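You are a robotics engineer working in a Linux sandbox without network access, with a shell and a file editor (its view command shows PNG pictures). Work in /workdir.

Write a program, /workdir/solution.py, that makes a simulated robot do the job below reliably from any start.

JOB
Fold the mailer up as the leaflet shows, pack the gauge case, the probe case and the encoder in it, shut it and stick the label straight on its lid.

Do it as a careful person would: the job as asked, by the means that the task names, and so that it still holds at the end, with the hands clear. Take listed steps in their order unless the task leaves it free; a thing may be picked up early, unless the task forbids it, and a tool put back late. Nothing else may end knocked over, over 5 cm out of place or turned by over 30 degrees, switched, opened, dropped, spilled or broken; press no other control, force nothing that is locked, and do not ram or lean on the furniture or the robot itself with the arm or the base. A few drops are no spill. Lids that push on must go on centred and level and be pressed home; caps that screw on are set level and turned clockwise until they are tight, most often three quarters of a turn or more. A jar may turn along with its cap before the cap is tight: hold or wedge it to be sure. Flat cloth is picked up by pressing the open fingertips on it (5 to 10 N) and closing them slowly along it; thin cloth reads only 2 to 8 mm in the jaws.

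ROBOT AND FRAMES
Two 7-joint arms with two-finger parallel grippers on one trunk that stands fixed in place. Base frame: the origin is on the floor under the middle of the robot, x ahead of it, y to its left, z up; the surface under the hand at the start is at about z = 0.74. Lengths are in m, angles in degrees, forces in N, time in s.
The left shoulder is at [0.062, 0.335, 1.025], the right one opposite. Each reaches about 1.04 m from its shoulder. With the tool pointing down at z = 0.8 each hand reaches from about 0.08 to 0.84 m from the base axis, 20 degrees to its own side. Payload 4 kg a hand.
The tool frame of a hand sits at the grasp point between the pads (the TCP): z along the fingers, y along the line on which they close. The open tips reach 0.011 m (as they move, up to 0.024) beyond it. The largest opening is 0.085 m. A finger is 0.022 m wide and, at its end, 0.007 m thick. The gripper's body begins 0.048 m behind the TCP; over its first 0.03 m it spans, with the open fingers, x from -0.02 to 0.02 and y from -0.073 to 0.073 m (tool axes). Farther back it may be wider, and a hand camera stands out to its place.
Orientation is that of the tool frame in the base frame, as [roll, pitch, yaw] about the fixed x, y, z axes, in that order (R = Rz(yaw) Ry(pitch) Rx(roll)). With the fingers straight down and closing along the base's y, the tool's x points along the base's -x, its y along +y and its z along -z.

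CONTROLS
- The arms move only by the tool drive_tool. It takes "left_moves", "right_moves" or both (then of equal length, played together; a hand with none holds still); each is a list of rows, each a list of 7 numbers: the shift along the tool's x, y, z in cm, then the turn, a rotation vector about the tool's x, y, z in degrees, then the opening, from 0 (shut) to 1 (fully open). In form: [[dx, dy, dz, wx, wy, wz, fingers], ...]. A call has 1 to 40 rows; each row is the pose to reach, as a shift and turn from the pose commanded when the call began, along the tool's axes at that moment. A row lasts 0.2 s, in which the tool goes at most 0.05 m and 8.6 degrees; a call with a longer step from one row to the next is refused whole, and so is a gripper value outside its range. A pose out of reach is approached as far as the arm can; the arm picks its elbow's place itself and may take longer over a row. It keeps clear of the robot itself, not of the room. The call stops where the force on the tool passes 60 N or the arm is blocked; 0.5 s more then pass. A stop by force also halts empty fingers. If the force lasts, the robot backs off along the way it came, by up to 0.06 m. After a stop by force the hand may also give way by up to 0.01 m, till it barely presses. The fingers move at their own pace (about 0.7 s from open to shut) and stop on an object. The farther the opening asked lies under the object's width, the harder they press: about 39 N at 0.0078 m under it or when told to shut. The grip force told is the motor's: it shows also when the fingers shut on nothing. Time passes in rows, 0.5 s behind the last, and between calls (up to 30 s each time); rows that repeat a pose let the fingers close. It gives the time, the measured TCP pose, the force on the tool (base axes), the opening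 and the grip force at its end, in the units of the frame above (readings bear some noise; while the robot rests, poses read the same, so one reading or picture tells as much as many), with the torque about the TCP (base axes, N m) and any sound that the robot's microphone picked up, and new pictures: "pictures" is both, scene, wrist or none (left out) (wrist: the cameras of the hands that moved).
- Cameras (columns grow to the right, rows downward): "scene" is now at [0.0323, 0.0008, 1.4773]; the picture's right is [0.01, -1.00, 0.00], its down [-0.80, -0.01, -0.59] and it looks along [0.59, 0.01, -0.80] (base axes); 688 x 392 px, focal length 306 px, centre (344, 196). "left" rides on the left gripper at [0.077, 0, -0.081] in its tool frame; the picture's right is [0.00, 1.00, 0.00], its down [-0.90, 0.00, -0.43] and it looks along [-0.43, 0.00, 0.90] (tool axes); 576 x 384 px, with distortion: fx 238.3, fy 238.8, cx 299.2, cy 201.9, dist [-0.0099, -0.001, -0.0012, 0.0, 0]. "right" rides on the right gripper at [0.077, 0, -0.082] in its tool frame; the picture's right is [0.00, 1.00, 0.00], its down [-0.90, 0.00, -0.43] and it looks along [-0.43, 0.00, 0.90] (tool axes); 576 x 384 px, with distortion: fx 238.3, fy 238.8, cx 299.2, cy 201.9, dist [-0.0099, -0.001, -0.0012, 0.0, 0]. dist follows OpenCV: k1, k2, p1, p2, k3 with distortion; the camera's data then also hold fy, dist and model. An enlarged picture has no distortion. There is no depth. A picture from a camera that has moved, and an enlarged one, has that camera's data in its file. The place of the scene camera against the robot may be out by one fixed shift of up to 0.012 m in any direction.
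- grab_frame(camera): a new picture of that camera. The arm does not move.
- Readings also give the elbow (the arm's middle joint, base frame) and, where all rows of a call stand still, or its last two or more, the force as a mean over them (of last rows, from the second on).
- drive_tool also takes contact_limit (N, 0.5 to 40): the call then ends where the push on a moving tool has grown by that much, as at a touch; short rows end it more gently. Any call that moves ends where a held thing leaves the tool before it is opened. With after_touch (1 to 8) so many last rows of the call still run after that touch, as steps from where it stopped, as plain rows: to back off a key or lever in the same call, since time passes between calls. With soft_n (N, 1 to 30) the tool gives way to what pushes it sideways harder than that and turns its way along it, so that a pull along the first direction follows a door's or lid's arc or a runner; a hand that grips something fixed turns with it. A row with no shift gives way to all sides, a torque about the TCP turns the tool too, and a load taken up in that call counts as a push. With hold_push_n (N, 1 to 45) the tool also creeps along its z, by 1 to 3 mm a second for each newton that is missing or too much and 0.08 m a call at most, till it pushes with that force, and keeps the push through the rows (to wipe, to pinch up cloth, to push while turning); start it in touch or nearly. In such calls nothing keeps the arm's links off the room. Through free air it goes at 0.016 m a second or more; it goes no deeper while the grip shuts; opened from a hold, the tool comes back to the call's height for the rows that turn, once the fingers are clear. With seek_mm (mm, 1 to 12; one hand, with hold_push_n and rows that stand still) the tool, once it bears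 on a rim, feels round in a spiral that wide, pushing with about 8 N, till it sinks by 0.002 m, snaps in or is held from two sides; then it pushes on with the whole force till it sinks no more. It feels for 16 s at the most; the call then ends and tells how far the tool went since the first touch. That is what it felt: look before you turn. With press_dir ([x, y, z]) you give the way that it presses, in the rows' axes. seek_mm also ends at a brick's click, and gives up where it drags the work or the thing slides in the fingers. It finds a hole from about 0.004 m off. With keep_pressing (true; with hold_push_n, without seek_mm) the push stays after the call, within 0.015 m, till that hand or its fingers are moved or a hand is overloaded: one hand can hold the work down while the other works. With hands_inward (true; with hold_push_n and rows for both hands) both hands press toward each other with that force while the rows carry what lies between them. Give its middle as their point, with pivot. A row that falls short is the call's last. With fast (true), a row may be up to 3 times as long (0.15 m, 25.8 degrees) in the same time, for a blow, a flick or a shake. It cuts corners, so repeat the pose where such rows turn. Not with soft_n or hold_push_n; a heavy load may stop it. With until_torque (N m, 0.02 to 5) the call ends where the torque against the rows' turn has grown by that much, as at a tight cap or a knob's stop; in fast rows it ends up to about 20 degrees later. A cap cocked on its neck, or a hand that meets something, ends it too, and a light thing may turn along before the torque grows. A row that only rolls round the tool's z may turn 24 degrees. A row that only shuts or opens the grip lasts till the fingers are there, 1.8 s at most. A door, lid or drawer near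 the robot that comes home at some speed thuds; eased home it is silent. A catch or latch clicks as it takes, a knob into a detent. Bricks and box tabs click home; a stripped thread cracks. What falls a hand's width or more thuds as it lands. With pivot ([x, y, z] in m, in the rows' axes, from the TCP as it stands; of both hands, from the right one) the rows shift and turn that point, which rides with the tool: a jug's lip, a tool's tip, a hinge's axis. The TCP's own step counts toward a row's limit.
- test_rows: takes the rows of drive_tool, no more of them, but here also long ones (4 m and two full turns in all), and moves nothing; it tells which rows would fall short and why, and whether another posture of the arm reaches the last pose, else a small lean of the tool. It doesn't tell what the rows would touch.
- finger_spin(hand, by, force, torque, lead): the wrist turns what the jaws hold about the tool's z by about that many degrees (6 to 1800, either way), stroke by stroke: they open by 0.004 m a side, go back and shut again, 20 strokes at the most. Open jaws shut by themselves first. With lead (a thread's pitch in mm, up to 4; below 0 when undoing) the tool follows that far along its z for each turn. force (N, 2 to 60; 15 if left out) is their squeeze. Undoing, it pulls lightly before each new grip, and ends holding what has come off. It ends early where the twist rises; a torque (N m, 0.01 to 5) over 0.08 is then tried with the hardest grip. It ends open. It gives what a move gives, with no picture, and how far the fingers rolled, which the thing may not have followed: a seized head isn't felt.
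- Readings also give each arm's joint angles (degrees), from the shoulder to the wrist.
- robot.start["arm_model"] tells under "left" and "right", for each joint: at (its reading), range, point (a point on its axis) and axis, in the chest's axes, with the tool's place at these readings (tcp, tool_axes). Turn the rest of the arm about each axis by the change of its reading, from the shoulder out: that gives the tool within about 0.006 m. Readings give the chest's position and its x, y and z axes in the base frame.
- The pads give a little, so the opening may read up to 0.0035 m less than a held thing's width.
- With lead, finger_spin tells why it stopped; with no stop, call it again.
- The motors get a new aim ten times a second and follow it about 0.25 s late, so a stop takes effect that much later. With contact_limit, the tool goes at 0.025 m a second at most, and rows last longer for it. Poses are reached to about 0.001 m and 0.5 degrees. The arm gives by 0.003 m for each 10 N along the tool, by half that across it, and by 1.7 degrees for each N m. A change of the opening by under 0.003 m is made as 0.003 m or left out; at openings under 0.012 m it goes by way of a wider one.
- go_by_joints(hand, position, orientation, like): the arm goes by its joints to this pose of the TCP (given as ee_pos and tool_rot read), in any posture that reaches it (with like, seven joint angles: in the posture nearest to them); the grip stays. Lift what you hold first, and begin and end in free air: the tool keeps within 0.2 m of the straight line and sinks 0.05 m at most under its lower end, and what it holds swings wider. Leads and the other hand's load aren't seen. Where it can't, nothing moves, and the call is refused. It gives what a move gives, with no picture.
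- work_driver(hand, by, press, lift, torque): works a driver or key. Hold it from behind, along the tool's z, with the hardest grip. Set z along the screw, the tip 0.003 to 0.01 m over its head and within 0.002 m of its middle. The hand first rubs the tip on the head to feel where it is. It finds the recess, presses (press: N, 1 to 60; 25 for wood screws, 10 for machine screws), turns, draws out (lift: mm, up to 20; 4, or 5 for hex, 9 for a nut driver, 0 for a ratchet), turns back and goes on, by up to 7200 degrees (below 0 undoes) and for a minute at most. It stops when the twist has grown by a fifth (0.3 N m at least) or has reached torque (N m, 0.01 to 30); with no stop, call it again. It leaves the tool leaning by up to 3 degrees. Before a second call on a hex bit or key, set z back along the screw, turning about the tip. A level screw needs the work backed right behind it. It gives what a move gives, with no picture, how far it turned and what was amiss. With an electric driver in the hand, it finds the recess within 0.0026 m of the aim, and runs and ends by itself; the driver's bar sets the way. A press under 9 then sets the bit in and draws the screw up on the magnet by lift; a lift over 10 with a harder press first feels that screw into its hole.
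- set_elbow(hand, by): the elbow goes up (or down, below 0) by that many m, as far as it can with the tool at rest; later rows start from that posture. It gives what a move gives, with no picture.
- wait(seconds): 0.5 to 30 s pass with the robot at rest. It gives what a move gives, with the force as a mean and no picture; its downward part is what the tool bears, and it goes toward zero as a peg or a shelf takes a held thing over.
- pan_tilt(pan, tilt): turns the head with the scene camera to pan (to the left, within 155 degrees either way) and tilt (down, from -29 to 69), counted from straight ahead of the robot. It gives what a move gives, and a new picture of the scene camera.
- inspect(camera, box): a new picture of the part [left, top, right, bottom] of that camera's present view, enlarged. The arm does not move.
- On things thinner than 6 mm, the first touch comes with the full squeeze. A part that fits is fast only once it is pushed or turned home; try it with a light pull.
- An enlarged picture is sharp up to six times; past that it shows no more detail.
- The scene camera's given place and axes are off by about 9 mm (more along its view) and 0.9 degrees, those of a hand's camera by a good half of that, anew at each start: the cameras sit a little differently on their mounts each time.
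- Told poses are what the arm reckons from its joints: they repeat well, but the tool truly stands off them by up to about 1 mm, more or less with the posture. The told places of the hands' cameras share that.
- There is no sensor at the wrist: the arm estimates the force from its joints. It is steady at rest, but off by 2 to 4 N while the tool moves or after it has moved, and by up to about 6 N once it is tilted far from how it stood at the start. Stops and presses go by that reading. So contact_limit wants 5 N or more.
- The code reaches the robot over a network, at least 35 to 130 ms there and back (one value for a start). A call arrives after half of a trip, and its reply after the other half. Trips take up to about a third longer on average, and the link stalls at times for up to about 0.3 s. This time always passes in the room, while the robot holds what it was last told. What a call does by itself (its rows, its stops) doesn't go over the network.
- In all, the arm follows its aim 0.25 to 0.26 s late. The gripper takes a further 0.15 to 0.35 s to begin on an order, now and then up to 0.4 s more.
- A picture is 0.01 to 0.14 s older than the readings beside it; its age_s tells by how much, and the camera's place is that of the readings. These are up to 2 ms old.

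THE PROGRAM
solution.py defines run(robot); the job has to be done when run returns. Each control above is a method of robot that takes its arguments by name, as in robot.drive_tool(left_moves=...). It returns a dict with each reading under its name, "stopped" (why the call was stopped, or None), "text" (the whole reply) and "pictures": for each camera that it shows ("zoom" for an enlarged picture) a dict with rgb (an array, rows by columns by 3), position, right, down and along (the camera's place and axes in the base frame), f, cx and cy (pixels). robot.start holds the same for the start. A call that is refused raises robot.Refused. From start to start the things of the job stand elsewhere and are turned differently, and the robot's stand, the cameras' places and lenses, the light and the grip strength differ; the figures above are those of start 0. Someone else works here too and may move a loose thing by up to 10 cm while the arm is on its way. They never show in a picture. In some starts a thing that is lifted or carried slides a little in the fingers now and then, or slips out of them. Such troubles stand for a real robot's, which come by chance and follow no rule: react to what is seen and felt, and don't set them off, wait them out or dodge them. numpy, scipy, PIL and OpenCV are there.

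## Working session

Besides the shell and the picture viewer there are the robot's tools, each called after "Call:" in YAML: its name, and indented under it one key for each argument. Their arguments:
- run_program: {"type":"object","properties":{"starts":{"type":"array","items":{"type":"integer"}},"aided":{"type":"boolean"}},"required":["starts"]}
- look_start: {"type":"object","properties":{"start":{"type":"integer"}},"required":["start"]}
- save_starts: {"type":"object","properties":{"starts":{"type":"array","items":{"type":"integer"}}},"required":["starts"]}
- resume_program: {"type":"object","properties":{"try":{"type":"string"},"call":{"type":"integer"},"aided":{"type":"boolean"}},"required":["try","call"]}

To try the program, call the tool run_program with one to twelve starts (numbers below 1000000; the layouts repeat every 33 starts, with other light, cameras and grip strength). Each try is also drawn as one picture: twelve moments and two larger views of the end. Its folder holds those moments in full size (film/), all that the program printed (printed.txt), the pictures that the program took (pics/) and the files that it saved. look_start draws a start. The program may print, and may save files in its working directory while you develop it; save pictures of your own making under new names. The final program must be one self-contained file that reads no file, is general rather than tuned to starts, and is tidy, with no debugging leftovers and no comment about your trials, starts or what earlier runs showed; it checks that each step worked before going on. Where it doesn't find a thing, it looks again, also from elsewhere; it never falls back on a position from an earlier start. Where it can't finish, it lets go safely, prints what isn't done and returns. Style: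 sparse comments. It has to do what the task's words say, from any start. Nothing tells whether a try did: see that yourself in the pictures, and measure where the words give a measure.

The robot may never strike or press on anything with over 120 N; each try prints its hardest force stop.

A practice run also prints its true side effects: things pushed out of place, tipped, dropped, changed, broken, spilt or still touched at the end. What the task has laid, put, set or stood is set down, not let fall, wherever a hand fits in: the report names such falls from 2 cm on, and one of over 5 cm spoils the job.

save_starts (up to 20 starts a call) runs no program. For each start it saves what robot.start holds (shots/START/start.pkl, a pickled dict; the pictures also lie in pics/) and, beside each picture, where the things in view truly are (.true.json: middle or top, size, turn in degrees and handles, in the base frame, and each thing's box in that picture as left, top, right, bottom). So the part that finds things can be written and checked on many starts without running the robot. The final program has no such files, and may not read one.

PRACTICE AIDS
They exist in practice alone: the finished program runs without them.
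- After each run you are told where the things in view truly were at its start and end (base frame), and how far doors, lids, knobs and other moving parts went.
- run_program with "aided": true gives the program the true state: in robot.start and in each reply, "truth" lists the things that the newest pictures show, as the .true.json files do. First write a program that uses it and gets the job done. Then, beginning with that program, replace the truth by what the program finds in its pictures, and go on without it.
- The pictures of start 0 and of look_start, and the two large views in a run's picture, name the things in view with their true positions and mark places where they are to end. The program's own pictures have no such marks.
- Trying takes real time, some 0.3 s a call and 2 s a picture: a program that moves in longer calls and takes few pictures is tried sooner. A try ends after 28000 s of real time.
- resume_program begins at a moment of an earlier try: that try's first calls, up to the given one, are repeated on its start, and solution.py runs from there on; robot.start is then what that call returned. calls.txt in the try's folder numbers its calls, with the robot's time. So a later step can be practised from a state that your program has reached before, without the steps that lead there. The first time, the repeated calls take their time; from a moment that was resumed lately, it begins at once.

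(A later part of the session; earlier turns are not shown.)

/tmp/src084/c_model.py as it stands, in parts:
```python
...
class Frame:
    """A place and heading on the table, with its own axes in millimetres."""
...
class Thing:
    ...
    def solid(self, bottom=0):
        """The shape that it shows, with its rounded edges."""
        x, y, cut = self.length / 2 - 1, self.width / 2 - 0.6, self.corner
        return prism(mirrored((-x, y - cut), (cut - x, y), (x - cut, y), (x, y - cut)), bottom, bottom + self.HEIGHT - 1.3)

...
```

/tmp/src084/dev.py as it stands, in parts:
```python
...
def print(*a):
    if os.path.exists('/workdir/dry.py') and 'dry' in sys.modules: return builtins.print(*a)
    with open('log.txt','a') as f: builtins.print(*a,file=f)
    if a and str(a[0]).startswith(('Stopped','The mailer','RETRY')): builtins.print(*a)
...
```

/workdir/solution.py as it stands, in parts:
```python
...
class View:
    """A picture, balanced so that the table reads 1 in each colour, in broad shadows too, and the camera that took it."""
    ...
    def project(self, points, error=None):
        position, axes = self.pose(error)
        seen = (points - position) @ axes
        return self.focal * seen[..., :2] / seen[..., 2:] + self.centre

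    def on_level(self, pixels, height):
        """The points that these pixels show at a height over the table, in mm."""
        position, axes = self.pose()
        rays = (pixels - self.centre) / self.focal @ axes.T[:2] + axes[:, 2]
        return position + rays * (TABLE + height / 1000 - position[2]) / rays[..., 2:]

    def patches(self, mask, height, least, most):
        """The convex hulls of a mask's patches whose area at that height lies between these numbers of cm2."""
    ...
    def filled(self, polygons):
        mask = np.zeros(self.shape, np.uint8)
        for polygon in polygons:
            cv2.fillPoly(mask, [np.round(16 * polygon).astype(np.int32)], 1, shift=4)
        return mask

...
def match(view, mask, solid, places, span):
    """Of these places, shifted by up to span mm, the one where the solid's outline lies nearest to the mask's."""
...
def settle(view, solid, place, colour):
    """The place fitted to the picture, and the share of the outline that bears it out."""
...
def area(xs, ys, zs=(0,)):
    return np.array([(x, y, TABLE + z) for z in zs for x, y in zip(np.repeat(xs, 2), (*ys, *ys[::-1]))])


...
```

View /workdir/runs/097_start348/film.png

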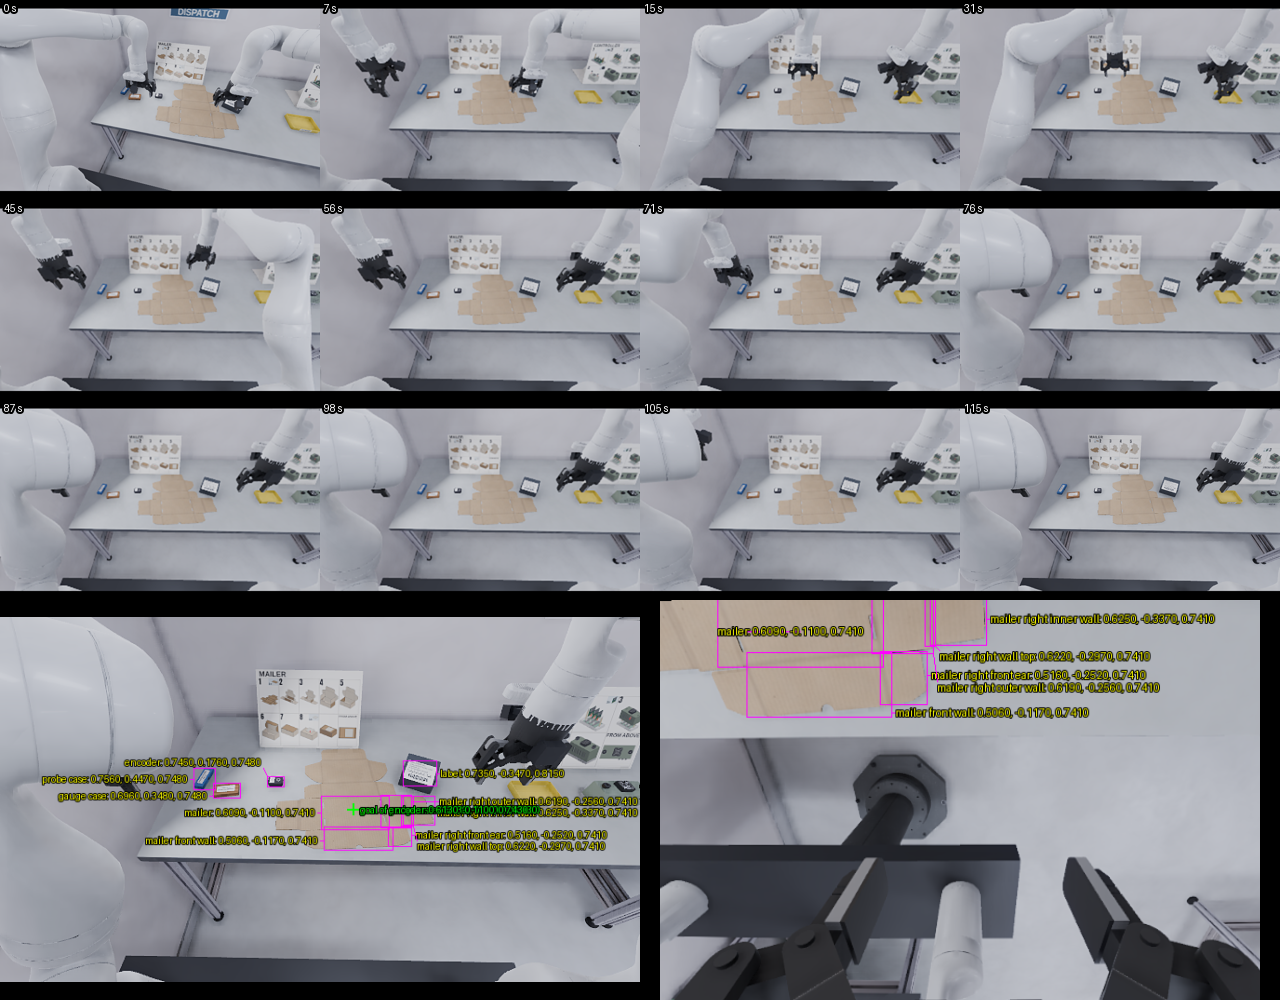

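```bash
cd /workdir; cat src/c_view.py; python3 - <<'E'
import cv2, numpy as np
d='runs/097_start348/pics/'
ims=[cv2.imread(d+f'{n}_zoom.png') for n in ('037','039','049','057','065','038')]
print([i.shape for i in ims])
def fit(i):
    s=min(640/i.shape[1],420/i.shape[0]); i=cv2.resize(i,None,fx=s,fy=s,interpolation=cv2.INTER_AREA)
    o=np.zeros((420,640,3),np.uint8); o[:i.shape[0],:i.shape[1]]=i; return o
ims=[fit(i) for i in ims]
cv2.imwrite('/tmp/m.png',np.vstack([np.hstack(ims[:2]),np.hstack(ims[2:4]),np.hstack(ims[4:])]))
E
sed -n 30,45p runs/097_start348/calls.txt | cut -c1-200
```

```text
class View:
    """A picture, balanced so that the table reads 1 in each colour, in broad shadows too, and the camera that took it."""

    def __init__(self, picture, error):
        self.position, self.error = np.array(picture['position']), error
        self.axes = np.column_stack([picture[axis] for axis in ('right', 'down', 'along')])
        self.focal, self.centre = picture['f'], np.array([picture['cx'], picture['cy']])
        rgb = cv2.GaussianBlur(picture['rgb'].astype(np.float32), (0, 0), 0.8)
        self.shape, light = rgb.shape[:2], rgb.mean(2)
        bright = rgb[light > 0.65 * np.percentile(light, 90)]
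        grey = bright[np.argsort(bright[:, 0] - bright[:, 2])[len(bright) // 10:len(bright) * 4 // 10]]
        rgb /= np.median(grey, 0)
        self.light = rgb.mean(2)
        rgb /= np.clip(cv2.blur(cv2.morphologyEx(self.light, cv2.MORPH_CLOSE, np.ones((71, 71))), (9, 9)), 0.4, 1)[..., None]
        light, warm = rgb.mean(2), rgb[..., 0] - rgb[..., 2]
        card = min(0.11, 0.48 * np.median(np.append(warm[warm > 0.08], 0.2)))
        self.colour = {'brown': warm / card, 'blue': -warm / 0.18, 'black': (1 - light - 2 * np.abs(warm)) / 0.42,
                       'dark': (1 - self.light) / 0.35, 'white': self.light / 0.75, 'plain': 2 - warm / card}
        self.saturation = warm / np.maximum(light, 0.05)

    def pose(self, error=None):
        error = self.error if error is None else error
        return self.position + self.axes @ error[:3] / 1000, self.axes @ Rotation.from_rotvec(error[3:], degrees=True).as_matrix()

    def project(self, points, error=None):
        position, axes = self.pose(error)
        seen = (points - position) @ axes
        return self.focal * seen[..., :2] / seen[..., 2:] + self.centre

    def on_level(self, pixels, height):
        """The points that these pixels show at a height over the table, in mm."""
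        position, axes = self.pose()
        rays = (pixels - self.centre) / self.focal @ axes.T[:2] + axes[:, 2]
        return position + rays * (TABLE + height / 1000 - position[2]) / rays[..., 2:]

    def patches(self, mask, height, least, most):
        """The convex hulls of a mask's patches whose area at that height lies between these numbers of cm2."""
        mask = cv2.morphologyEx(mask.astype(np.uint8), cv2.MORPH_CLOSE, np.ones((3, 3)))
        for contour in cv2.findContours(mask, cv2.RETR_EXTERNAL, cv2.CHAIN_APPROX_SIMPLE)[0]:
            hull = cv2.convexHull(contour)[:, 0]
            moments = cv2.moments(self.on_level(hull, height)[:, :2].astype(np.float32))
            if least < 1e4 * moments['m00'] < most:
                yield hull, np.array([moments['m10'], moments['m01']]) / moments['m00']

    def filled(self, polygons):
        mask = np.zeros(self.shape, np.uint8)
        for polygon in polygons:
            cv2.fillPoly(mask, [np.round(16 * polygon).astype(np.int32)], 1, shift=4)
        return mask

    def silhouette(self, solid, pixels):
        sides = np.stack([*pixels, *pixels[::-1, solid.following]], 1)
        return self.filled([*sides, *(face[ring] for face in pixels for ring in solid.rings)])

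    def covered(self, solid, place):
        return self.silhouette(solid, self.project(place.point(solid.corners))) > 0

    def evidence(self, solid, place):
        """How much the picture speaks for card in this shape."""
        return np.where(self.colour['brown'] > 1, 1, -0.5)[self.covered(solid, place)].sum()


def sample(image, pixels, outside=np.nan):
    flat = pixels.reshape(-1, pixels.shape[-2], 2).astype(np.float32)
    return cv2.remap(image, flat, None, cv2.INTER_LINEAR, borderValue=outside).reshape(pixels.shape[:-1])


class Outline:
    """Points along a solid's silhouette in a picture, and their outward normals."""

    def __init__(self, view, solid, pixels, spacing=5):
        run = (pixels[:, solid.following] - pixels).mean(0)
        length = np.linalg.norm(run, axis=1)
        counts = (np.minimum(length, 1000) // spacing).astype(int)
        start = np.tile(np.repeat(np.arange(len(counts)), counts), 2)
        part = np.tile(np.concatenate([(np.arange(count) + 0.5) / count for count in counts if count]), 2)[:, None]
        normal = run[start, ::-1] * [1, -1] / (length[start] * np.repeat([1, -1], len(start) // 2))[:, None]
        points = pixels[:, start] * (1 - part) + pixels[:, solid.following[start]] * part
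        face = (points * normal).sum(2).argmax(0)
        beyond = points[face, np.arange(len(face)), None] + normal[:, None] * np.array([[2], [5]])
        keep = sample(view.silhouette(solid, pixels).astype(np.float32), beyond).max(1) < 0.3
        self.face, self.start, self.end = face[keep], start[keep], solid.following[start[keep]]
        self.part, self.normal = part[keep], normal[keep]

    def along(self, corners):
        return corners[self.face, self.start] * (1 - self.part) + corners[self.face, self.end] * self.part

    def offsets(self, pixels, colour, reach):
        """How far outward of each point the colour ends, or nan where it doesn't within reach."""
        steps = np.arange(-reach - 2, reach + 2.1, 0.25)
        profile = sample(colour, self.along(pixels)[:, None] + steps[:, None] * self.normal[:, None])
        inside, outside = profile[:, :-16], profile[:, 16:]
        ends = (inside > 0.9) & (outside < 0.9) & (inside - outside > 0.4)
        drop = np.nan_to_num(profile[:, 4:-12] - profile[:, 12:-4]) * ends
        best = drop.argmax(1)
        return np.where((best > 0) & (best < drop.shape[1] - 1), steps[8 + best], np.nan)


def match(view, mask, solid, places, span):
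    """Of these places, shifted by up to span mm, the one where the solid's outline lies nearest to the mask's."""
    border = cv2.morphologyEx(mask.astype(np.uint8), cv2.MORPH_GRADIENT, np.ones((3, 3)))
    distance = cv2.distanceTransform(1 - border, cv2.DIST_L2, 3)
    shifts = np.array([(x, y, 0) for x in np.linspace(-span, span, 17) for y in np.linspace(-span, span, 17)]) / 1000
    found = []
    for place in places:
        corners = place.point(solid.corners)
        points = Outline(view, solid, view.project(corners)).along(corners)
        if len(points):
            points = points[::1 + len(points) // 120]
            costs = np.minimum(sample(distance, view.project(points + shifts[:, None]), 8), 8).mean(1)
            costs += np.linalg.norm(shifts, axis=1)
            found.append((costs.min(), Frame(*(place.origin + shifts[costs.argmin()])[:2], place.yaw)))
    return min(found, key=lambda option: option[0])[1] if found else places[0]


def adjust(model, spread, views, colour, start=0):
    """Fit numbers with this spread, which the model turns into a solid and its corners in each view, to the colour's edges.

    Returns them, and the share of the outline that lies on an edge.
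    """
    numbers, spread = start + np.zeros(len(spread)), np.array(spread, float)
    for reach in (10, 6, 4, 3, 3):
        solid, pixels = model(numbers)
        nudged = [model(numbers + nudge)[1] for nudge in 0.01 * np.eye(len(spread))]
        slopes, offsets = [], []
        for number, view in enumerate(views):
            outline = Outline(view, solid, pixels[number])
            offsets.append(outline.offsets(pixels[number], view.colour[colour], reach))
            slopes.append([100 * (outline.along(other[number] - pixels[number]) * outline.normal).sum(1) for other in nudged])
        slopes, offsets = np.hstack(slopes).T, np.hstack(offsets)
        seen, step = np.isfinite(offsets), np.zeros(len(spread))
        slopes, offsets = slopes[seen], offsets[seen]
        for _ in range(8):
            weighted = slopes.T / (4 + 4 * ((slopes @ step - offsets) / (0.25 * reach)) ** 2)
            step = np.linalg.solve(weighted @ slopes + np.diag(spread ** -2), weighted @ offsets - numbers / spread ** 2)
        numbers = numbers + step
    return numbers, (np.abs(slopes @ step - offsets) < 1.5).sum() / max(len(seen), 1)


def settle(view, solid, place, colour):
    """The place fitted to the picture, and the share of the outline that bears it out."""
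    def model(numbers):
        return solid, [view.project(place.moved(*numbers).point(solid.corners))]

    numbers, share = adjust(model, (15, 15, 10), [view], colour)
    return place.moved(*numbers), share
[(392, 688, 3), (392, 688, 3), (384, 576, 3), (384, 576, 3), (384, 576, 3), (392, 688, 3)]
30 56.0 s inspect
31 56.2 s inspect
32 56.9 s inspect
33 57.3 s inspect
34 60.2 s drive_tool
35 65.1 s go_by_joints
36 70.8 s go_by_joints
37 72.6 s drive_tool
38 72.7 s grab_frame
39 72.9 s inspect
40 76.5 s drive_tool
41 78.7 s drive_tool
42 81.6 s go_by_joints
43 83.0 s drive_tool
44 83.1 s grab_frame
45 83.2 s inspect
```

View /tmp/m.png

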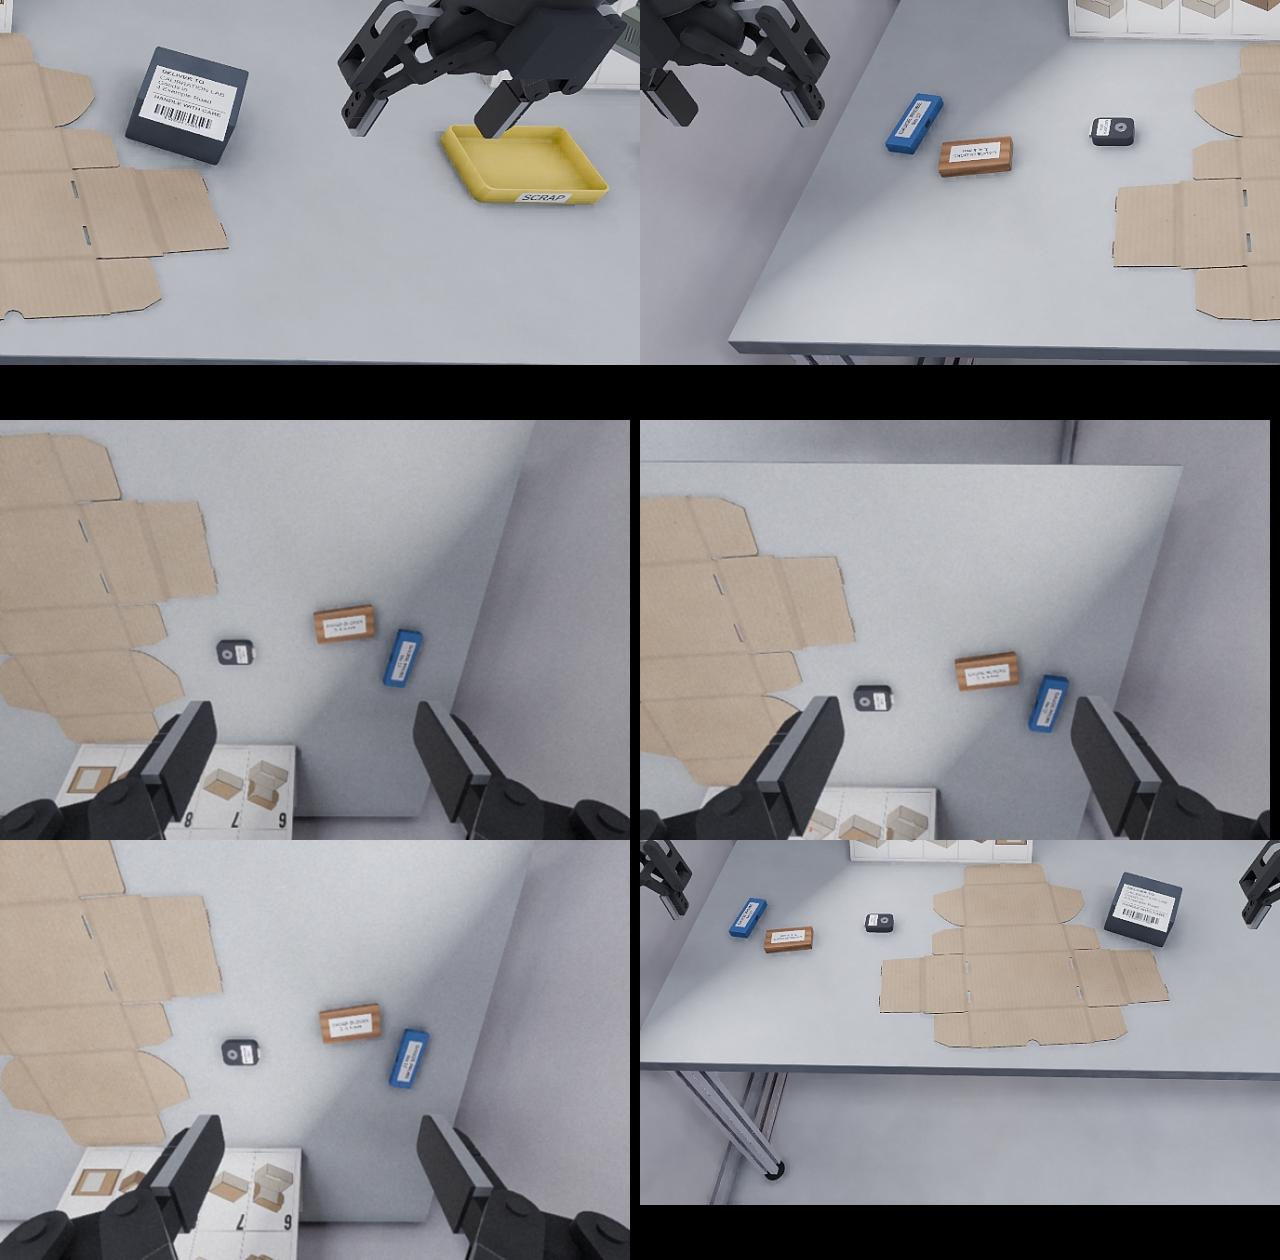

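```bash
cd /workdir; cat runs/097_start348/pics/039_zoom.json; grep -n "Thing\b\|Thing(" -A3 src/c_model.py | head -60; ls /tmp/*.py | head -100; cat > /tmp/dbg348.py <<'E'
import sys, json, cv2, numpy as np
sys.path.insert(0,'/workdir')
import solution as S
from PIL import Image
def load(p):
    j=json.load(open(p+'.json')); j['rgb']=np.array(Image.open(p+'.png').convert('RGB')); return j
d='/workdir/runs/097_start348/pics/'
for n in ('039','040','049','057','065'):
    v=S.View(load(d+n+'_zoom'),np.zeros(6))
    for t in S.THINGS:
        a=t.length*t.width/100
        out=[]
        for hull,mid in v.patches(v.colour[t.colour]>1,t.HEIGHT/2,0.2*a,4*a):
            ar=1e4*cv2.moments(v.on_level(hull,t.HEIGHT/2)[:,:2].astype(np.float32))['m00']
            pl=S.match(v,v.filled([hull]),t.solid(),[S.Frame(*mid,y) for y in range(0,180,5)],12)
            pl,sh=S.settle(v,t.solid(),pl,t.colour)
            out.append((mid.round(3).tolist(),round(ar/a,2),round(float(sh),2)))
        print(n,t.name,out)
E
python3 /tmp/dbg348.py
```

```text
{"position": [0.0371, 0.0002, 1.4831], "right": [0.0019, -1.0, 0.0], "down": [-0.765, -0.0015, -0.6441], "along": [0.6441, 0.0013, -0.765], "f": 809.0, "cx": 640.8, "cy": 196.0, "age_s": 0.033}130:class Thing:
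131-    """One of the three things to pack: its colour and size, and its place and tilt in the mailer."""
132-
133-    HEIGHT = 17.0
--
148:THINGS = (Thing('gauge case', 'brown', 90, 50, 1.5, slot=-58, tilt=20),
149:          Thing('probe case', 'blue', 100, 36, 1.5, slot=66, tilt=-20),
150:          Thing('encoder', 'black', 60, 40, 5, slot=7, tilt=0))
151-BLANK = mailer({})
152-LABEL = block(100, 100, 75, 75)
/tmp/ar.py
/tmp/bt.py
/tmp/cal.py
/tmp/col.py
/tmp/cont.py
/tmp/cont2.py
/tmp/cont3.py
/tmp/dbg.py
/tmp/dr.py
/tmp/dr2.py
/tmp/e1.py
/tmp/e2.py
/tmp/e3.py
/tmp/e4.py
/tmp/e5.py
/tmp/el.py
/tmp/fs.py
/tmp/g.py
/tmp/inside.py
/tmp/k.py
/tmp/l.py
/tmp/lay.py
/tmp/mont.py
/tmp/moves.py
/tmp/mv.py
/tmp/oi.py
/tmp/old.py
/tmp/ov.py
/tmp/r.py
/tmp/r8.py
/tmp/rep.py
/tmp/rep2.py
/tmp/show.py
/tmp/sol_061.py
/tmp/sol_sweep.py
/tmp/solution073.py
/tmp/solution081.py
/tmp/solution082.py
/tmp/solution084.py
/tmp/solution086.py
/tmp/solution095.py
/tmp/sub.py
/tmp/sweepf.py
/tmp/t9.py
/tmp/tc.py
/tmp/td.py
/tmp/ti.py
/tmp/tpl.py
/tmp/tt.py
/tmp/tv.py
/tmp/unused.py
/tmp/wp.py
/tmp/x1.py
/tmp/x2.py
/tmp/x3.py
/tmp/x4.py
039 gauge case [([0.701, 0.344], 1.36, 1.0), ([1.027, -0.041], 0.25, 0.67), ([1.021, 0.046], 0.5, 0.57), ([1.021, 0.214], 0.47, 0.5)]
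039 probe case [([0.762, 0.441], 1.46, 1.0)]
039 encoder [([0.729, 0.165], 0.34, 0.12), ([0.985, 0.855], 2.02, 0.17)]
040 gauge case [([0.701, 0.344], 1.36, 1.0), ([1.027, -0.041], 0.25, 0.67), ([1.021, 0.046], 0.5, 0.57), ([1.021, 0.214], 0.46, 0.54)]
040 probe case [([0.762, 0.441], 1.46, 1.0)]
040 encoder [([0.729, 0.165], 0.34, 0.16), ([0.986, 0.855], 1.99, 0.17)]
049 gauge case [([1.058, 0.104], 1.17, 0.53), ([1.04, -0.164], 1.77, 0.33), ([1.061, 0.195], 1.99, 0.38), ([0.692, 0.346], 1.16, 1.0)]
049 probe case [([0.753, 0.444], 1.3, 1.0)]
049 encoder [([1.192, -0.185], 0.25, 0.0)]
057 gauge case [([1.06, 0.104], 1.05, 0.56), ([1.047, 0.031], 0.78, 0.6), ([1.046, 0.197], 1.39, 0.6), ([0.692, 0.345], 1.23, 1.0)]
057 probe case [([0.752, 0.444], 1.32, 1.0)]
057 encoder [([1.027, 0.267], 0.54, 0.25), ([0.722, 0.175], 0.21, 0.27)]
065 gauge case [([1.305, 0.146], 0.24, 0.67), ([1.054, 0.105], 1.13, 0.56), ([1.038, -0.151], 2.25, 0.45), ([1.057, 0.196], 1.93, 0.44), ([0.692, 0.346], 1.15, 1.0)]
065 probe case [([0.753, 0.445], 1.29, 1.0)]
065 encoder [([1.175, 0.29], 2.17, 0.25), ([1.151, -0.316], 0.9, 0.6), ([1.053, 0.27], 0.71, 0.25)]
```

```bash
cd /workdir; cat > /tmp/dbg348b.py <<'E'
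import sys, json, cv2, numpy as np
sys.path.insert(0,'/workdir')
import solution as S
from PIL import Image
def load(p):
    j=json.load(open(p+'.json')); j['rgb']=np.array(Image.open(p+'.png').convert('RGB')); return j
d='/workdir/runs/097_start348/pics/'
rows=[]
for n in ('039','049','057','065'):
    p=load(d+n+'_zoom'); v=S.View(p,np.zeros(6))
    u,w=v.project(np.array([.745,.176,.757])).astype(int)
    sl=(slice(w-30,w+30),slice(u-40,u+40))
    rgb=p['rgb'][sl]
    b=v.colour['black'][sl]; dk=v.colour['dark'][sl]; bl=v.colour['blue'][sl]*0.18
    m=dk>1.3
    print(n,'rgb',np.median(rgb[m],0),'table',np.median(rgb[~m],0),'black',np.percentile(b[m],[10,50,90]).round(2),'light',np.percentile(v.light[sl][m],[10,50,90]).round(2),'cool',np.percentile(bl[m],[10,50,90]).round(3))
    g=lambda x:np.dstack([np.clip(x*128,0,255).astype(np.uint8)]*3)
    rows.append(cv2.resize(np.hstack([rgb[...,::-1],g(b),g((b>1)*2.),g((dk>1)*2.)]),None,fx=3.5,fy=3.5,interpolation=cv2.INTER_NEAREST))
cv2.imwrite('/tmp/m.png',np.vstack(rows))
E
python3 /tmp/dbg348b.py; grep -n "'black'\|\.colour\b" solution.py
```

```text
039 rgb [55. 58. 68.] table [195. 198. 203.] black [0.82 1.05 1.35] light [0.33 0.46 0.54] cool [0.049 0.054 0.062]
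049 rgb [68. 70. 81.] table [178. 180. 184.] black [0.85 0.93 1.18] light [0.4  0.5  0.54] cool [0.043 0.053 0.062]
057 rgb [61. 63. 71.] table [187. 189. 193.] black [0.87 1.16 1.28] light [0.36 0.44 0.53] cool [0.029 0.042 0.055]
065 rgb [77. 79. 92.] table [198. 201. 205.] black [0.84 0.89 1.1 ] light [0.43 0.52 0.54] cool [0.047 0.054 0.06 ]
527:        self.name, self.colour, self.slot, self.tilt = name, colour, slot, tilt
541:          Thing('encoder', 'black', 60, 40, 5, slot=7, tilt=0))
562:        self.colour = {'brown': warm / card, 'blue': -warm / 0.18, 'black': (1 - light - 2 * np.abs(warm)) / 0.42,
605:        return np.where(self.colour['brown'] > 1, 1, -0.5)[self.covered(solid, place)].sum()
673:            offsets.append(outline.offsets(pixels[number], view.colour[colour], reach))
701:    mask = view.colour['brown'] > 1
708:    for hull, middle in view.patches((view.colour[thing.colour] > 1) & allowed, thing.HEIGHT / 2, 0.5 * area, 2.4 * area):
710:        options.append(settle(view, thing.solid(), place, thing.colour))
717:    for feeder, behind in view.patches((view.colour['dark'] > 1) & (view.colour['brown'] < 0.7), 45, 110, 420):
718:        for hull, middle in view.patches((view.colour['white'] > 1) & (view.filled([feeder]) > 0), 75, 55, 125):
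738:    place = match(view, view.colour['brown'] > 1, mailer(folds), places, span)
857:        return best_of([settle(view, thing.solid(height), place, thing.colour)], 0.5)
882:            rough = match(view, view.colour['plain'] > 1, solid, [place.moved(0, 0, turned) for turned in range(-16, 17, 4)], 16)
```

View /tmp/m.png

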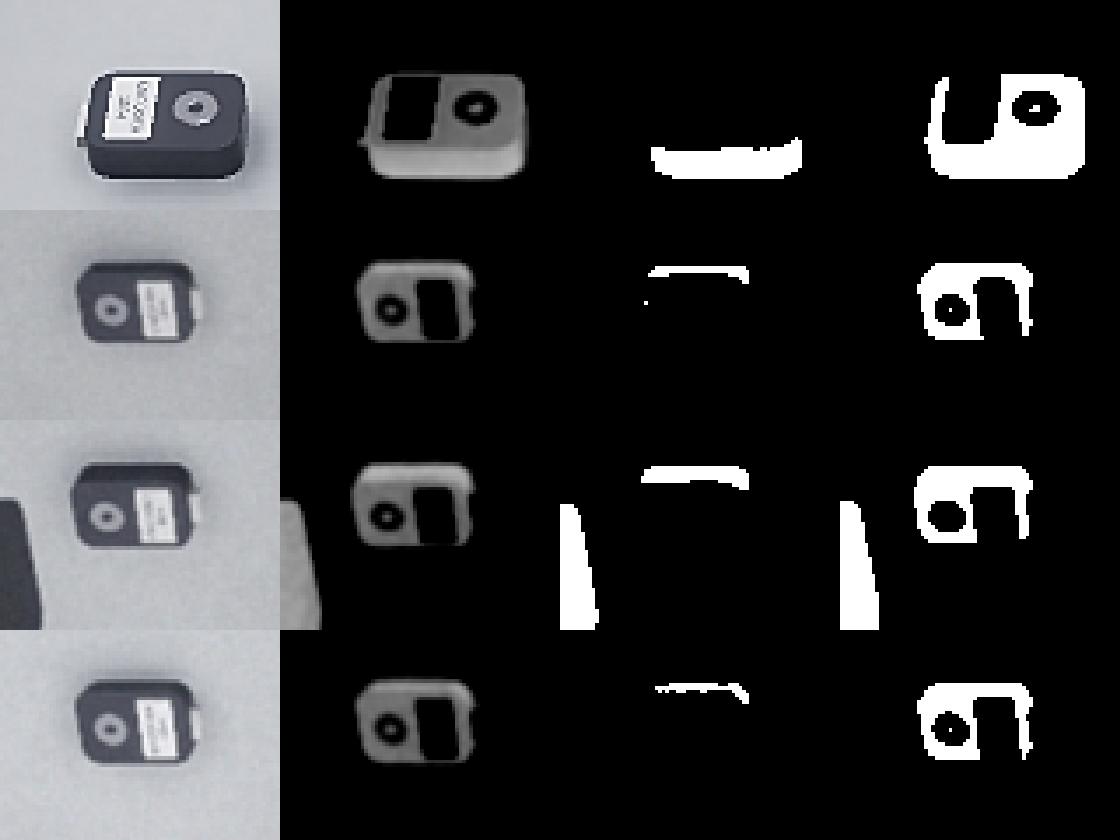

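```bash
cd /workdir; ls runs/097_start348; ls runs | wc -l; ls shots | wc -l; ls shots | tr '\n' ' '; ls shots/$(ls shots | head -1) shots/$(ls shots | head -1)/pics; cat /tmp/inside.py; cat src/f_pack.py; nproc
```

```text
calls.txt
film
film.png
pics
printed.txt
solution.py
230
33
0 1 10 11 12 13 14 15 16 17 18 19 2 20 21 22 23 24 25 26 27 28 29 3 30 31 32 4 5 6 7 8 9 shots/0:
pics
start.pkl

shots/0/pics:
000_left.json
000_left.png
000_left.true.json
000_right.json
000_right.png
000_right.true.json
000_scene.json
000_scene.png
000_scene.true.json
import cv2,glob,json,sys,numpy as np
ims=[]
for d in sorted(sum((glob.glob(f'/workdir/runs/{r}_start*') for r in sys.argv[1:]),[])):
    Z=[f for f in sorted(glob.glob(d+'/pics/*_zoom.json')) if json.load(open(f))['position'][2]>1.4]
    im=cv2.imread(Z[-5][:-4]+'png'); im=cv2.resize(im,(300,260),interpolation=cv2.INTER_AREA)
    cv2.putText(im,d.split('start')[-1],(4,18),0,.6,(0,0,255),2); ims.append(im)
while len(ims)%4: ims.append(ims[0]*0)
cv2.imwrite('/tmp/m.png',np.vstack([np.hstack(ims[i:i+4]) for i in range(0,len(ims),4)]))


class Packer:
    """Puts the things into the mailer with the left hand."""

    LEAN, LOW = 15, 28
    ROOM = [(0, -150), (-215, -150), (-215, 600), (0, 600)]

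    def __init__(self, rig, eyes, arranger):
        self.rig, self.eyes, self.arranger = rig, eyes, arranger

    @property
    def box(self):
        return self.eyes.box

    @property
    def gate(self):
        """The place beside the mailer from which things are lifted into it."""
        return self.box.moved(-255, 0, 0)

    def holding(self, frame, gap, at=(0, 0, 0), turned=np.eye(3)):
        """The pose that holds a thing which lies along the frame's Y, with the middle of its underside here."""
        return frame.tip(at + turned @ (0, 0, 7), turned @ lean(0, -self.LEAN, -Y), gap)

    def gripping(self, thing, *where):
        return shifted(self.holding(where[0], thing.width, *where[1:]), grip=(thing.width - 8) / 85)

    def grasp(self, thing, frame):
        return [self.holding(frame, thing.width + 28, at) for at in ((0, -12, 45), (0, 0, 0))]

    def carry(self, thing, frame):
        """The way, low over the table, to the gate."""
        twist = wrap(frame.yaw - self.gate.yaw - 70) + 70
        frames = [Frame(*frame.toward(self.gate, t).origin[:2], frame.yaw - t * twist) for t in np.linspace(0, 1, 5)]
        return [self.gripping(thing, frame, (0, 0, self.LOW)) for frame in frames]

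    def entry(self, thing, ahead=0):
        """The way in under the tuck flap and down to its place, for a thing that lies this far ahead in the jaws."""
        rests = 3.5 + thing.width / 2 * abs(sin(thing.tilt))
        keys = [(-200, -40, 100, 4, 0), (-110, -52, 112, 8, 0), (0, -50, 112, 12, 0), (0, -8, 98, 12, 0), (0, 0, 72, 12, 0),
                (thing.slot * 0.3, 2, 45, 6, 0.6), (thing.slot * 0.9, 3, rests + 14, 0, 1), (thing.slot, 3, rests, 0, 1)]
        return [self.gripping(thing, self.box, (x, y - ahead, z), turn(Y, tilt * thing.tilt) @ turn(X, pitch))
                for x, y, z, pitch, tilt in keys]

    def choose_end(self, thing, places, bearable):
        """The frame in which to take a thing, or None if it has to be slid to a better place first."""
        place, cover, chain = places[thing], self.arranger.cover, self.rig.chain['left']
        others = cover([other.outline(places[other]) for other in places if other is not thing])
        if ((cover([place.point(rectangle(40, thing.width + 60))]) & others).any()
                or (cover([thing.outline(place)]) & cover([self.box.point(self.ROOM)])).any()):
            return None
        frames = [Frame(*place.origin[:2], place.yaw + turned) for turned in (-90, 90)]
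        paths = [[*self.grasp(thing, frame), *self.carry(thing, frame), *self.entry(thing)] for frame in frames]
        free_up_to = max(0.50, place.origin[1] + 0.085)
        costs = [chain.best(self.rig.from_rest('left', path, 0.90))[0] if self.rig.leftmost(path) < free_up_to else np.inf
                 for path in paths]
        TRACE(self.rig, 'left', np.round(costs, 1))  # dev
        return frames[np.argmin(costs)] if min(costs) < bearable else None

    def held(self, thing):
        return abs(self.rig.gap('left') - thing.width) < 4

    def take(self, thing, frame):
        """Bring a thing to the gate; returns how far ahead it lies in the jaws, or None if it isn't held well."""
        rig, (above, around), way = self.rig, self.grasp(thing, frame), self.carry(thing, frame)
        rig.approach('left', [above, around, *way, *self.entry(thing)], 0.90)
        if not rig.go('left', around, step=0.015, contact_limit=14):
            rig.go('left', self.gripping(thing, frame), dwell=4)
            TRACE(rig, 'left', f"gap {rig.gap('left')}")  # dev
            if self.held(thing):
                rig.go('left', *way, step=0.02)
            if self.held(thing):
                expected = self.gate.moved(0, 0, 90)
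                seen = self.eyes.carried(thing, expected, self.LOW) or expected
                print('  carried', rig.gap('left'), off(self.gate, seen), SHARES[-1:], inframe(self.gate, thing.name))  # dev
                if expected.near(seen, 12, 8):
                    return self.gate.local(seen.origin)[1]
                rig.go('left', self.gripping(thing, self.gate), step=0.01, contact_limit=8)
        rig.grip('left', min(1.0, max(thing.width + 28, rig.gap('left') + 10) / 85), 3)
        return None

    def stow(self, thing, ahead):
        rig, way, loose = self.rig, self.entry(thing, ahead), (thing.width + 7) / 85
        rig.go('left', *way[:-2], step=0.025)
        rig.go('left', *way[-2:], step=0.012, contact_limit=14)
        print('   stow', np.round(rig.force('left')), tipnow(rig, self.box, 'left'), rig.gap('left'))  # dev
        rig.grip('left', loose, 3)
        rig.go('left', shifted(way[-2], 0.004 * Z, loose), step=0.008)
        rig.go('left', *(shifted(pose, grip=loose) for pose in way[-3::-1]), step=0.025)

    def pack(self):
        self.rig.stand_clear()
        for number, thing in enumerate(THINGS):
            self.eyes.track()
            before = self.eyes.contents()
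            for bearable in (2.5, 3, 4, 5, 5, 8, 8):
                places = self.eyes.things(THINGS[number:])
                print('  thing', tof(thing.name) and off(tof(thing.name), places[thing], 180), places[thing].origin[:2].round(3))  # dev
                frame = self.choose_end(thing, places, bearable)
                if frame is None:
                    self.arranger.slide(self.arranger.way_out(thing, places, [], [self.box.point(self.ROOM)], 0.62, 35)[1])
                elif (ahead := self.take(thing, frame)) is not None:
                    self.stow(thing, ahead)
                self.rig.stand_clear('left')
                if self.eyes.contents() > before + 7:
                    print('  packed', round(before), round(self.eyes.contents()), inframe(self.box, thing.name))  # dev
                    break
            else:
                raise Failed(f'the {thing.name} could not be packed')
        self.eyes.track()
2
```

```bash
cd /workdir; cat src/cc_arrange.py; cat src/g_run.py; grep -n -i "force\|stop" runs/097_start344/calls.txt | head
```

```text
class Arranger:
    """Slides things out of the way, and the flat blank to where both hands can work on it."""

    CELL, CORNER, SHAPE = 0.005, np.array([0.25, -0.60]), (140, 260)
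    ROOM_LEFT = [(0, -150), (-315, -150), (-315, 50), (-270, 80), (-270, 600), (0, 600)]
    ROOM_RIGHT = [(0, -110), (360, -110), (360, 65), (325, 65), (325, 160), (200, 160), (200, 280), (0, 280)]
    FEEDER = [(-60, -50), (60, -50), (60, 92), (-60, 92)]

    def __init__(self, rig, eyes):
        self.rig, self.eyes = rig, eyes
        self.cells = self.CORNER + self.CELL * np.moveaxis(np.indices(self.SHAPE), 0, -1)

    def cover(self, outlines):
        mask = np.zeros(self.SHAPE, np.uint8)
        for outline in outlines:
            cv2.fillPoly(mask, [np.round((outline[:, :2] - self.CORNER)[:, ::-1] / self.CELL).astype(np.int32)], 1)
        return mask

    def barred(self, outlines, thing, place, margin):
        """Where the thing's middle cannot be without coming this near to the outlines."""
        shape = thing.outline(Frame(*self.cells[20, 20], place.yaw), margin)
        return cv2.dilate(self.cover(outlines), self.cover([shape])[:41, :41]) > 0

    def workplace(self, label):
        """The blank's place: clear of the feeder, with its front wall over the table's edge."""
        feeder = self.cover([label.point(self.FEEDER)])

        def drawback(place):
            x, y, _ = place.origin
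            left, right = (np.hypot(*(place.origin - chain.shoulder)[:2]) for chain in self.rig.chain.values())
            return ((self.cover([place.point(self.ROOM_RIGHT)]) & feeder).sum() / 500 + abs(x - 0.49) + abs(y - 0.035)
                    + 20 * max(0, 0.42 - x, 0.45 - left, right - 0.584))

        places = [Frame(self.eyes.edge + x, y, -90) for x in np.linspace(0.055, 0.12, 14) for y in np.linspace(0.01, 0.09, 17)]
        return min(places, key=drawback)

    def way_out(self, thing, places, solid, needed, farthest=0.82, apart=12):
        """The cost and the course of a slide to a place that is within easy reach and outside the needed room."""
        place = places[thing]
        others = [other.outline(places[other]) for other in places if other is not thing]
        x, y = self.cells[..., 0], self.cells[..., 1]
        leftmost = max(0.415, *(spot.origin[1] for spot in places.values()))
        off = (x < self.eyes.edge + 0.045) | (x > max(self.eyes.edge + 0.46, place.origin[0] + 0.01)) | (y > leftmost + 0.005)

        def near(outlines, margin):
            return self.barred(outlines, thing, place, margin)

        price = 1.0 + 10 * near(solid + others, 14) + 300 * (near(solid + others, 2) | off)
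        taken = near(solid + needed, 10) | near(others, apart) | off | (x > farthest) | (y < 0.1)
        cost = np.where(taken, 1e5, 30 * near(others, 35) + 300 * np.maximum(self.cells - (0.66, 0.46), 0).sum(-1))
        cross = cv2.getStructuringElement(cv2.MORPH_CROSS, (3, 3))
        for _ in range(120):
            cost = np.minimum(cost, np.minimum(cv2.erode(cost, cross) + price, cv2.erode(cost, None) + 1.41 * price))
        course = [tuple(np.round((place.origin[:2] - self.CORNER) / self.CELL).astype(int))]
        while True:
            row, column = course[-1]
            lowest = min(((row + i, column + j) for i in (0, -1, 1) for j in (0, -1, 1)), key=lambda cell: cost[cell])
            if lowest == course[-1]:
                return cost[course[0]], [place.origin[:2], *(self.cells[cell] for cell in course[:0:-3][::-1])]
            course.append(lowest)

    def slide(self, course):
        """Move a thing along the table with a fingertip on its top."""
        rig, chain = self.rig, self.rig.chain['left']
        yaw = heading(course[0] - chain.shoulder[:2]) - 90
        camera = X if max(course[0][1], course[-1][1]) > 0.33 else -X

        def leaning(tilt):
            path = [Frame(*spot, yaw).tip((0, 0, Thing.HEIGHT + 4 * abs(sin(tilt))), lean(0, -tilt, camera)) for spot in course]
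            return [shifted(path[0], -0.05 * path[0][1][:, 2]), *path]

        above, *path = chain.easiest(map(leaning, (10, -10, 25, 35, 45)))
        rig.approach('left', [above, *path], 0.88)
        rig.go('left', path[0], step=0.015)
        depth = rig.press('left', 9, 0.007)
        rig.go('left', *(shifted(pose, depth) for pose in path), dwell=1, contact_limit=20)
        end = shifted(rig.aimed['left'], -depth)
        rig.go('left', shifted(end, 0.004 * Z), chain.within_reach(shifted(end, 0.06 * Z)), step=0.015)

    def clear(self, box, goal):
        """Slide one thing out of the way of the blank and the hands; returns whether it did."""
        places = self.eyes.things(THINGS)
        solid = [box.point(panel) for panel in BLANK.outlines()]
        swept = [box.toward(goal, part).point(panel) for panel in BLANK.outlines() for part in np.linspace(0, 1, 13)]
        needed = [goal.point(self.ROOM_LEFT), *swept]
        room = self.cover(needed)
        hindering = [thing for thing in THINGS if (room & self.cover([thing.outline(places[thing], 2)])).any()]
        ways = [self.way_out(thing, places, solid, needed) for thing in hindering]
        TRACE(self.rig, 'left', [(round(c), np.round(w[0], 3).tolist(), np.round(w[-1], 3).tolist()) for c, w in ways])  # dev
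        for most in (500, 2500):
            courses = [course for cost, course in ways if cost < most]
            if courses:
                self.slide(max(courses, key=lambda course: course[-1][1]))
                return True
        return False

    def drag(self, box, goal):
        """Slide the blank toward its goal under a fingertip of each hand."""
        rig, swing = self.rig, wrap(goal.yaw - box.yaw)
        part = 1 / np.ceil(abs(swing) / 62 + 1e-6)
        far = max(np.linalg.norm(box.local(goal.origin)), 2.5 * abs(swing))
        way = [box.toward(goal, t) for t in np.linspace(0, part * (1.1 + 3 / far), 9)]
        pairs = [((-140, 0), (140, 0)), ((0, 200), (0, -30))]
        spots = max(pairs + [pair[::-1] for pair in pairs], key=lambda pair: unit(np.subtract(*way[4].point(pair)))[1])
        paths = {}
        for (side, hand), spot in zip(HAND.items(), spots):
            frames = [Frame(*step.point(spot)[:2], wrap(step.yaw - way[4].yaw) - 90) for step in way]
            leaning = [[frame.tip((0, 0, 4 + 11 * sin(tilt)), lean(10 * side, -tilt, Y)) for frame in frames]
                       for tilt in (0, 15, 30, 40)]
            above, *paths[hand] = rig.chain[hand].easiest([shifted(path[0], 0.05 * Z), *path] for path in leaning)
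            rig.approach(hand, [above, *paths[hand], rig.raised(hand, paths[hand][-1], 0.95)], 0.88)
        rig.move({hand: path[:1] for hand, path in paths.items()}, step=0.015)
        depth = {hand: rig.press(hand, 11, 0.010) for hand in paths}
        pressed = {hand: [shifted(pose, depth[hand]) for pose in path] for hand, path in paths.items()}
        rig.move(pressed, step=0.015, swing=4, dwell=1)
        rig.move({hand: [shifted(path[-1], lift * Z) for lift in (0.004, 0.05)] for hand, path in paths.items()}, step=0.012)

    def prepare(self):
        goal = self.workplace(self.eyes.label())
        for _ in range(14):
            self.rig.stand_clear()
            box = self.eyes.blank()
            if self.clear(box, goal):
                continue
            if box.near(goal, 7, 2):
                return
            self.drag(box, goal)
        raise Failed('the blank could not be brought into place')


def let_go(rig):
    """Set down whatever is held, and take the hands away."""
    for hand in HAND.values():
        rig.ease(hand)
        if rig.gap(hand) > 20 and rig.state[hand + '_grip_force'] > 10:
            rig.go(hand, shifted(rig.aimed[hand], (TABLE + 0.02 - rig.aimed[hand][0][2]) * Z), step=0.01, contact_limit=8)
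        rig.grip(hand, min(1.0, (rig.gap(hand) + 15) / 85), 4)
        rig.go(hand, shifted(rig.aimed[hand], -0.1 * rig.aimed[hand][1][:, 2]), step=0.01, contact_limit=15)
    rig.stand_clear()


def run(robot):
    rig = Rig(robot)
    eyes = Eyes(rig)
    arranger, folder, labeller = Arranger(rig, eyes), Folder(rig, eyes), Labeller(rig, eyes)
    steps = [('lay the blank ready', (rig.draw_elbow_in, rig.stand_clear, eyes.calibrate, arranger.prepare)),
             ('fold the mailer', (folder.fold_tray, folder.fold_lid)),
             ('pack the three things', (Packer(rig, eyes, arranger).pack,)),
             ('shut the lid', (folder.shut,)),
             ('stick the label on', (labeller.apply,))]
    for number, (_, parts) in enumerate(steps):
        try:
            for part in parts:
                part()
        except Exception as trouble:
            FAILED(rig, eyes, trouble)  # dev
            print(f'Stopped: {trouble}. Not done: {", ".join(name for name, _ in steps[number:])}.')
            with suppress(Failed, robot.Refused):
                let_go(rig)
            return
    print('The mailer is folded, packed, shut and labelled.')
```

```bash
cd /workdir; cat > /tmp/marg.py <<'E'
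import sys, json, cv2, glob, pickle, numpy as np
sys.path.insert(0,'/workdir')
import solution as S
from PIL import Image
from multiprocessing import Pool
cv2.setNumThreads(1)
def load(p):
    j=json.load(open(p+'.json')); j['rgb']=np.array(Image.open(p+'.png').convert('RGB')); return j
seen={}
for d in sorted(glob.glob('/workdir/runs/*_start*')):
    if int(d.split('/')[-1][:3])<55: continue
    for f in sorted(glob.glob(d+'/pics/*_zoom.json')):
        j=json.load(open(f))
        if j['position'][2]>1.4 and j['cx']>560 and 650<j['f']<950:
            seen[int(d.split('start')[-1])]=f[:-5]; break
SC=(0.6,0.75,0.87,1,1.15,1.3,1.5,1.75,2,2.5)
def one(item):
    s,f=item
    v=S.View(load(f),np.zeros(6)); out={}
    allowed=v.filled([v.project(S.area((0.33,0.95),(-0.05,0.65)))])>0
    for t in S.THINGS:
        base=v.colour[t.colour].copy(); r=[]
        for sc in SC:
            v.colour[t.colour]=base*sc
            opts=[];a=t.length*t.width/100
            for hull,mid in v.patches((v.colour[t.colour]>1)&allowed,t.HEIGHT/2,0.5*a,2.4*a):
                pl=S.match(v,v.filled([hull]),t.solid(),[S.Frame(*mid,y) for y in range(0,180,5)],12)
                pl,sh=S.settle(v,t.solid(),pl,t.colour); opts.append((float(sh),*pl.origin[:2],pl.yaw))
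            r.append(sorted(opts)[::-1])
        v.colour[t.colour]=base; out[t.name]=r
    return s,f,out
if __name__=='__main__':
    print(len(seen))
    with Pool(2) as p: R=p.map(one,sorted(seen.items()))
    pickle.dump(R,open('/tmp/marg.pk','wb'))
    for t in S.THINGS:
        sh=np.array([[o[0][0] if o else 0 for o in r[2][t.name]] for r in R])
        sec=np.array([[o[1][0] if len(o)>1 else 0 for o in r[2][t.name]] for r in R])
        print(t.name); print(' scale',SC); print(' fail ',(sh<0.45).sum(0)); print(' <.7  ',(sh<0.7).sum(0)); print(' med  ',np.median(sh,0).round(2)); print(' min  ',sh.min(0).round(2)); print(' 2nd  ',sec.max(0).round(2))
E
time python3 /tmp/marg.py
```

```text
130
gauge case
 scale (0.6, 0.75, 0.87, 1, 1.15, 1.3, 1.5, 1.75, 2, 2.5)
 fail  [0 0 0 1 4 6 7 7 8 9]
 <.7   [ 2  2  1  3  7  8  9 11 14 15]
 med   [1. 1. 1. 1. 1. 1. 1. 1. 1. 1.]
 min   [0.54 0.64 0.51 0.   0.   0.   0.   0.   0.   0.  ]
 2nd   [0.   0.   0.   0.24 0.   0.   0.   0.29 0.65 0.73]
probe case
 scale (0.6, 0.75, 0.87, 1, 1.15, 1.3, 1.5, 1.75, 2, 2.5)
 fail  [0 0 0 0 0 0 0 0 0 0]
 <.7   [5 4 5 2 1 1 1 1 1 1]
 med   [0.97 1.   1.   1.   1.   1.   1.   1.   1.   1.  ]
 min   [0.53 0.56 0.5  0.53 0.56 0.56 0.5  0.53 0.56 0.53]
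 2nd   [0.   0.   0.   0.   0.   0.   0.   0.   0.   0.72]
encoder
 scale (0.6, 0.75, 0.87, 1, 1.15, 1.3, 1.5, 1.75, 2, 2.5)
 fail  [122  32   4   2   0   1   4   6   8  11]
 <.7   [125  53  18  14  14  16  25  39  46  66]
 med   [0.   0.73 0.79 0.82 0.83 0.83 0.82 0.78 0.75 0.69]
 min   [0.   0.   0.   0.   0.53 0.29 0.11 0.15 0.   0.03]
 2nd   [0.35 0.77 0.83 0.82 0.82 0.77 0.82 0.83 0.8  0.79]
real	2m38.970s
user	4m58.458s
sys	0m1.660s
```

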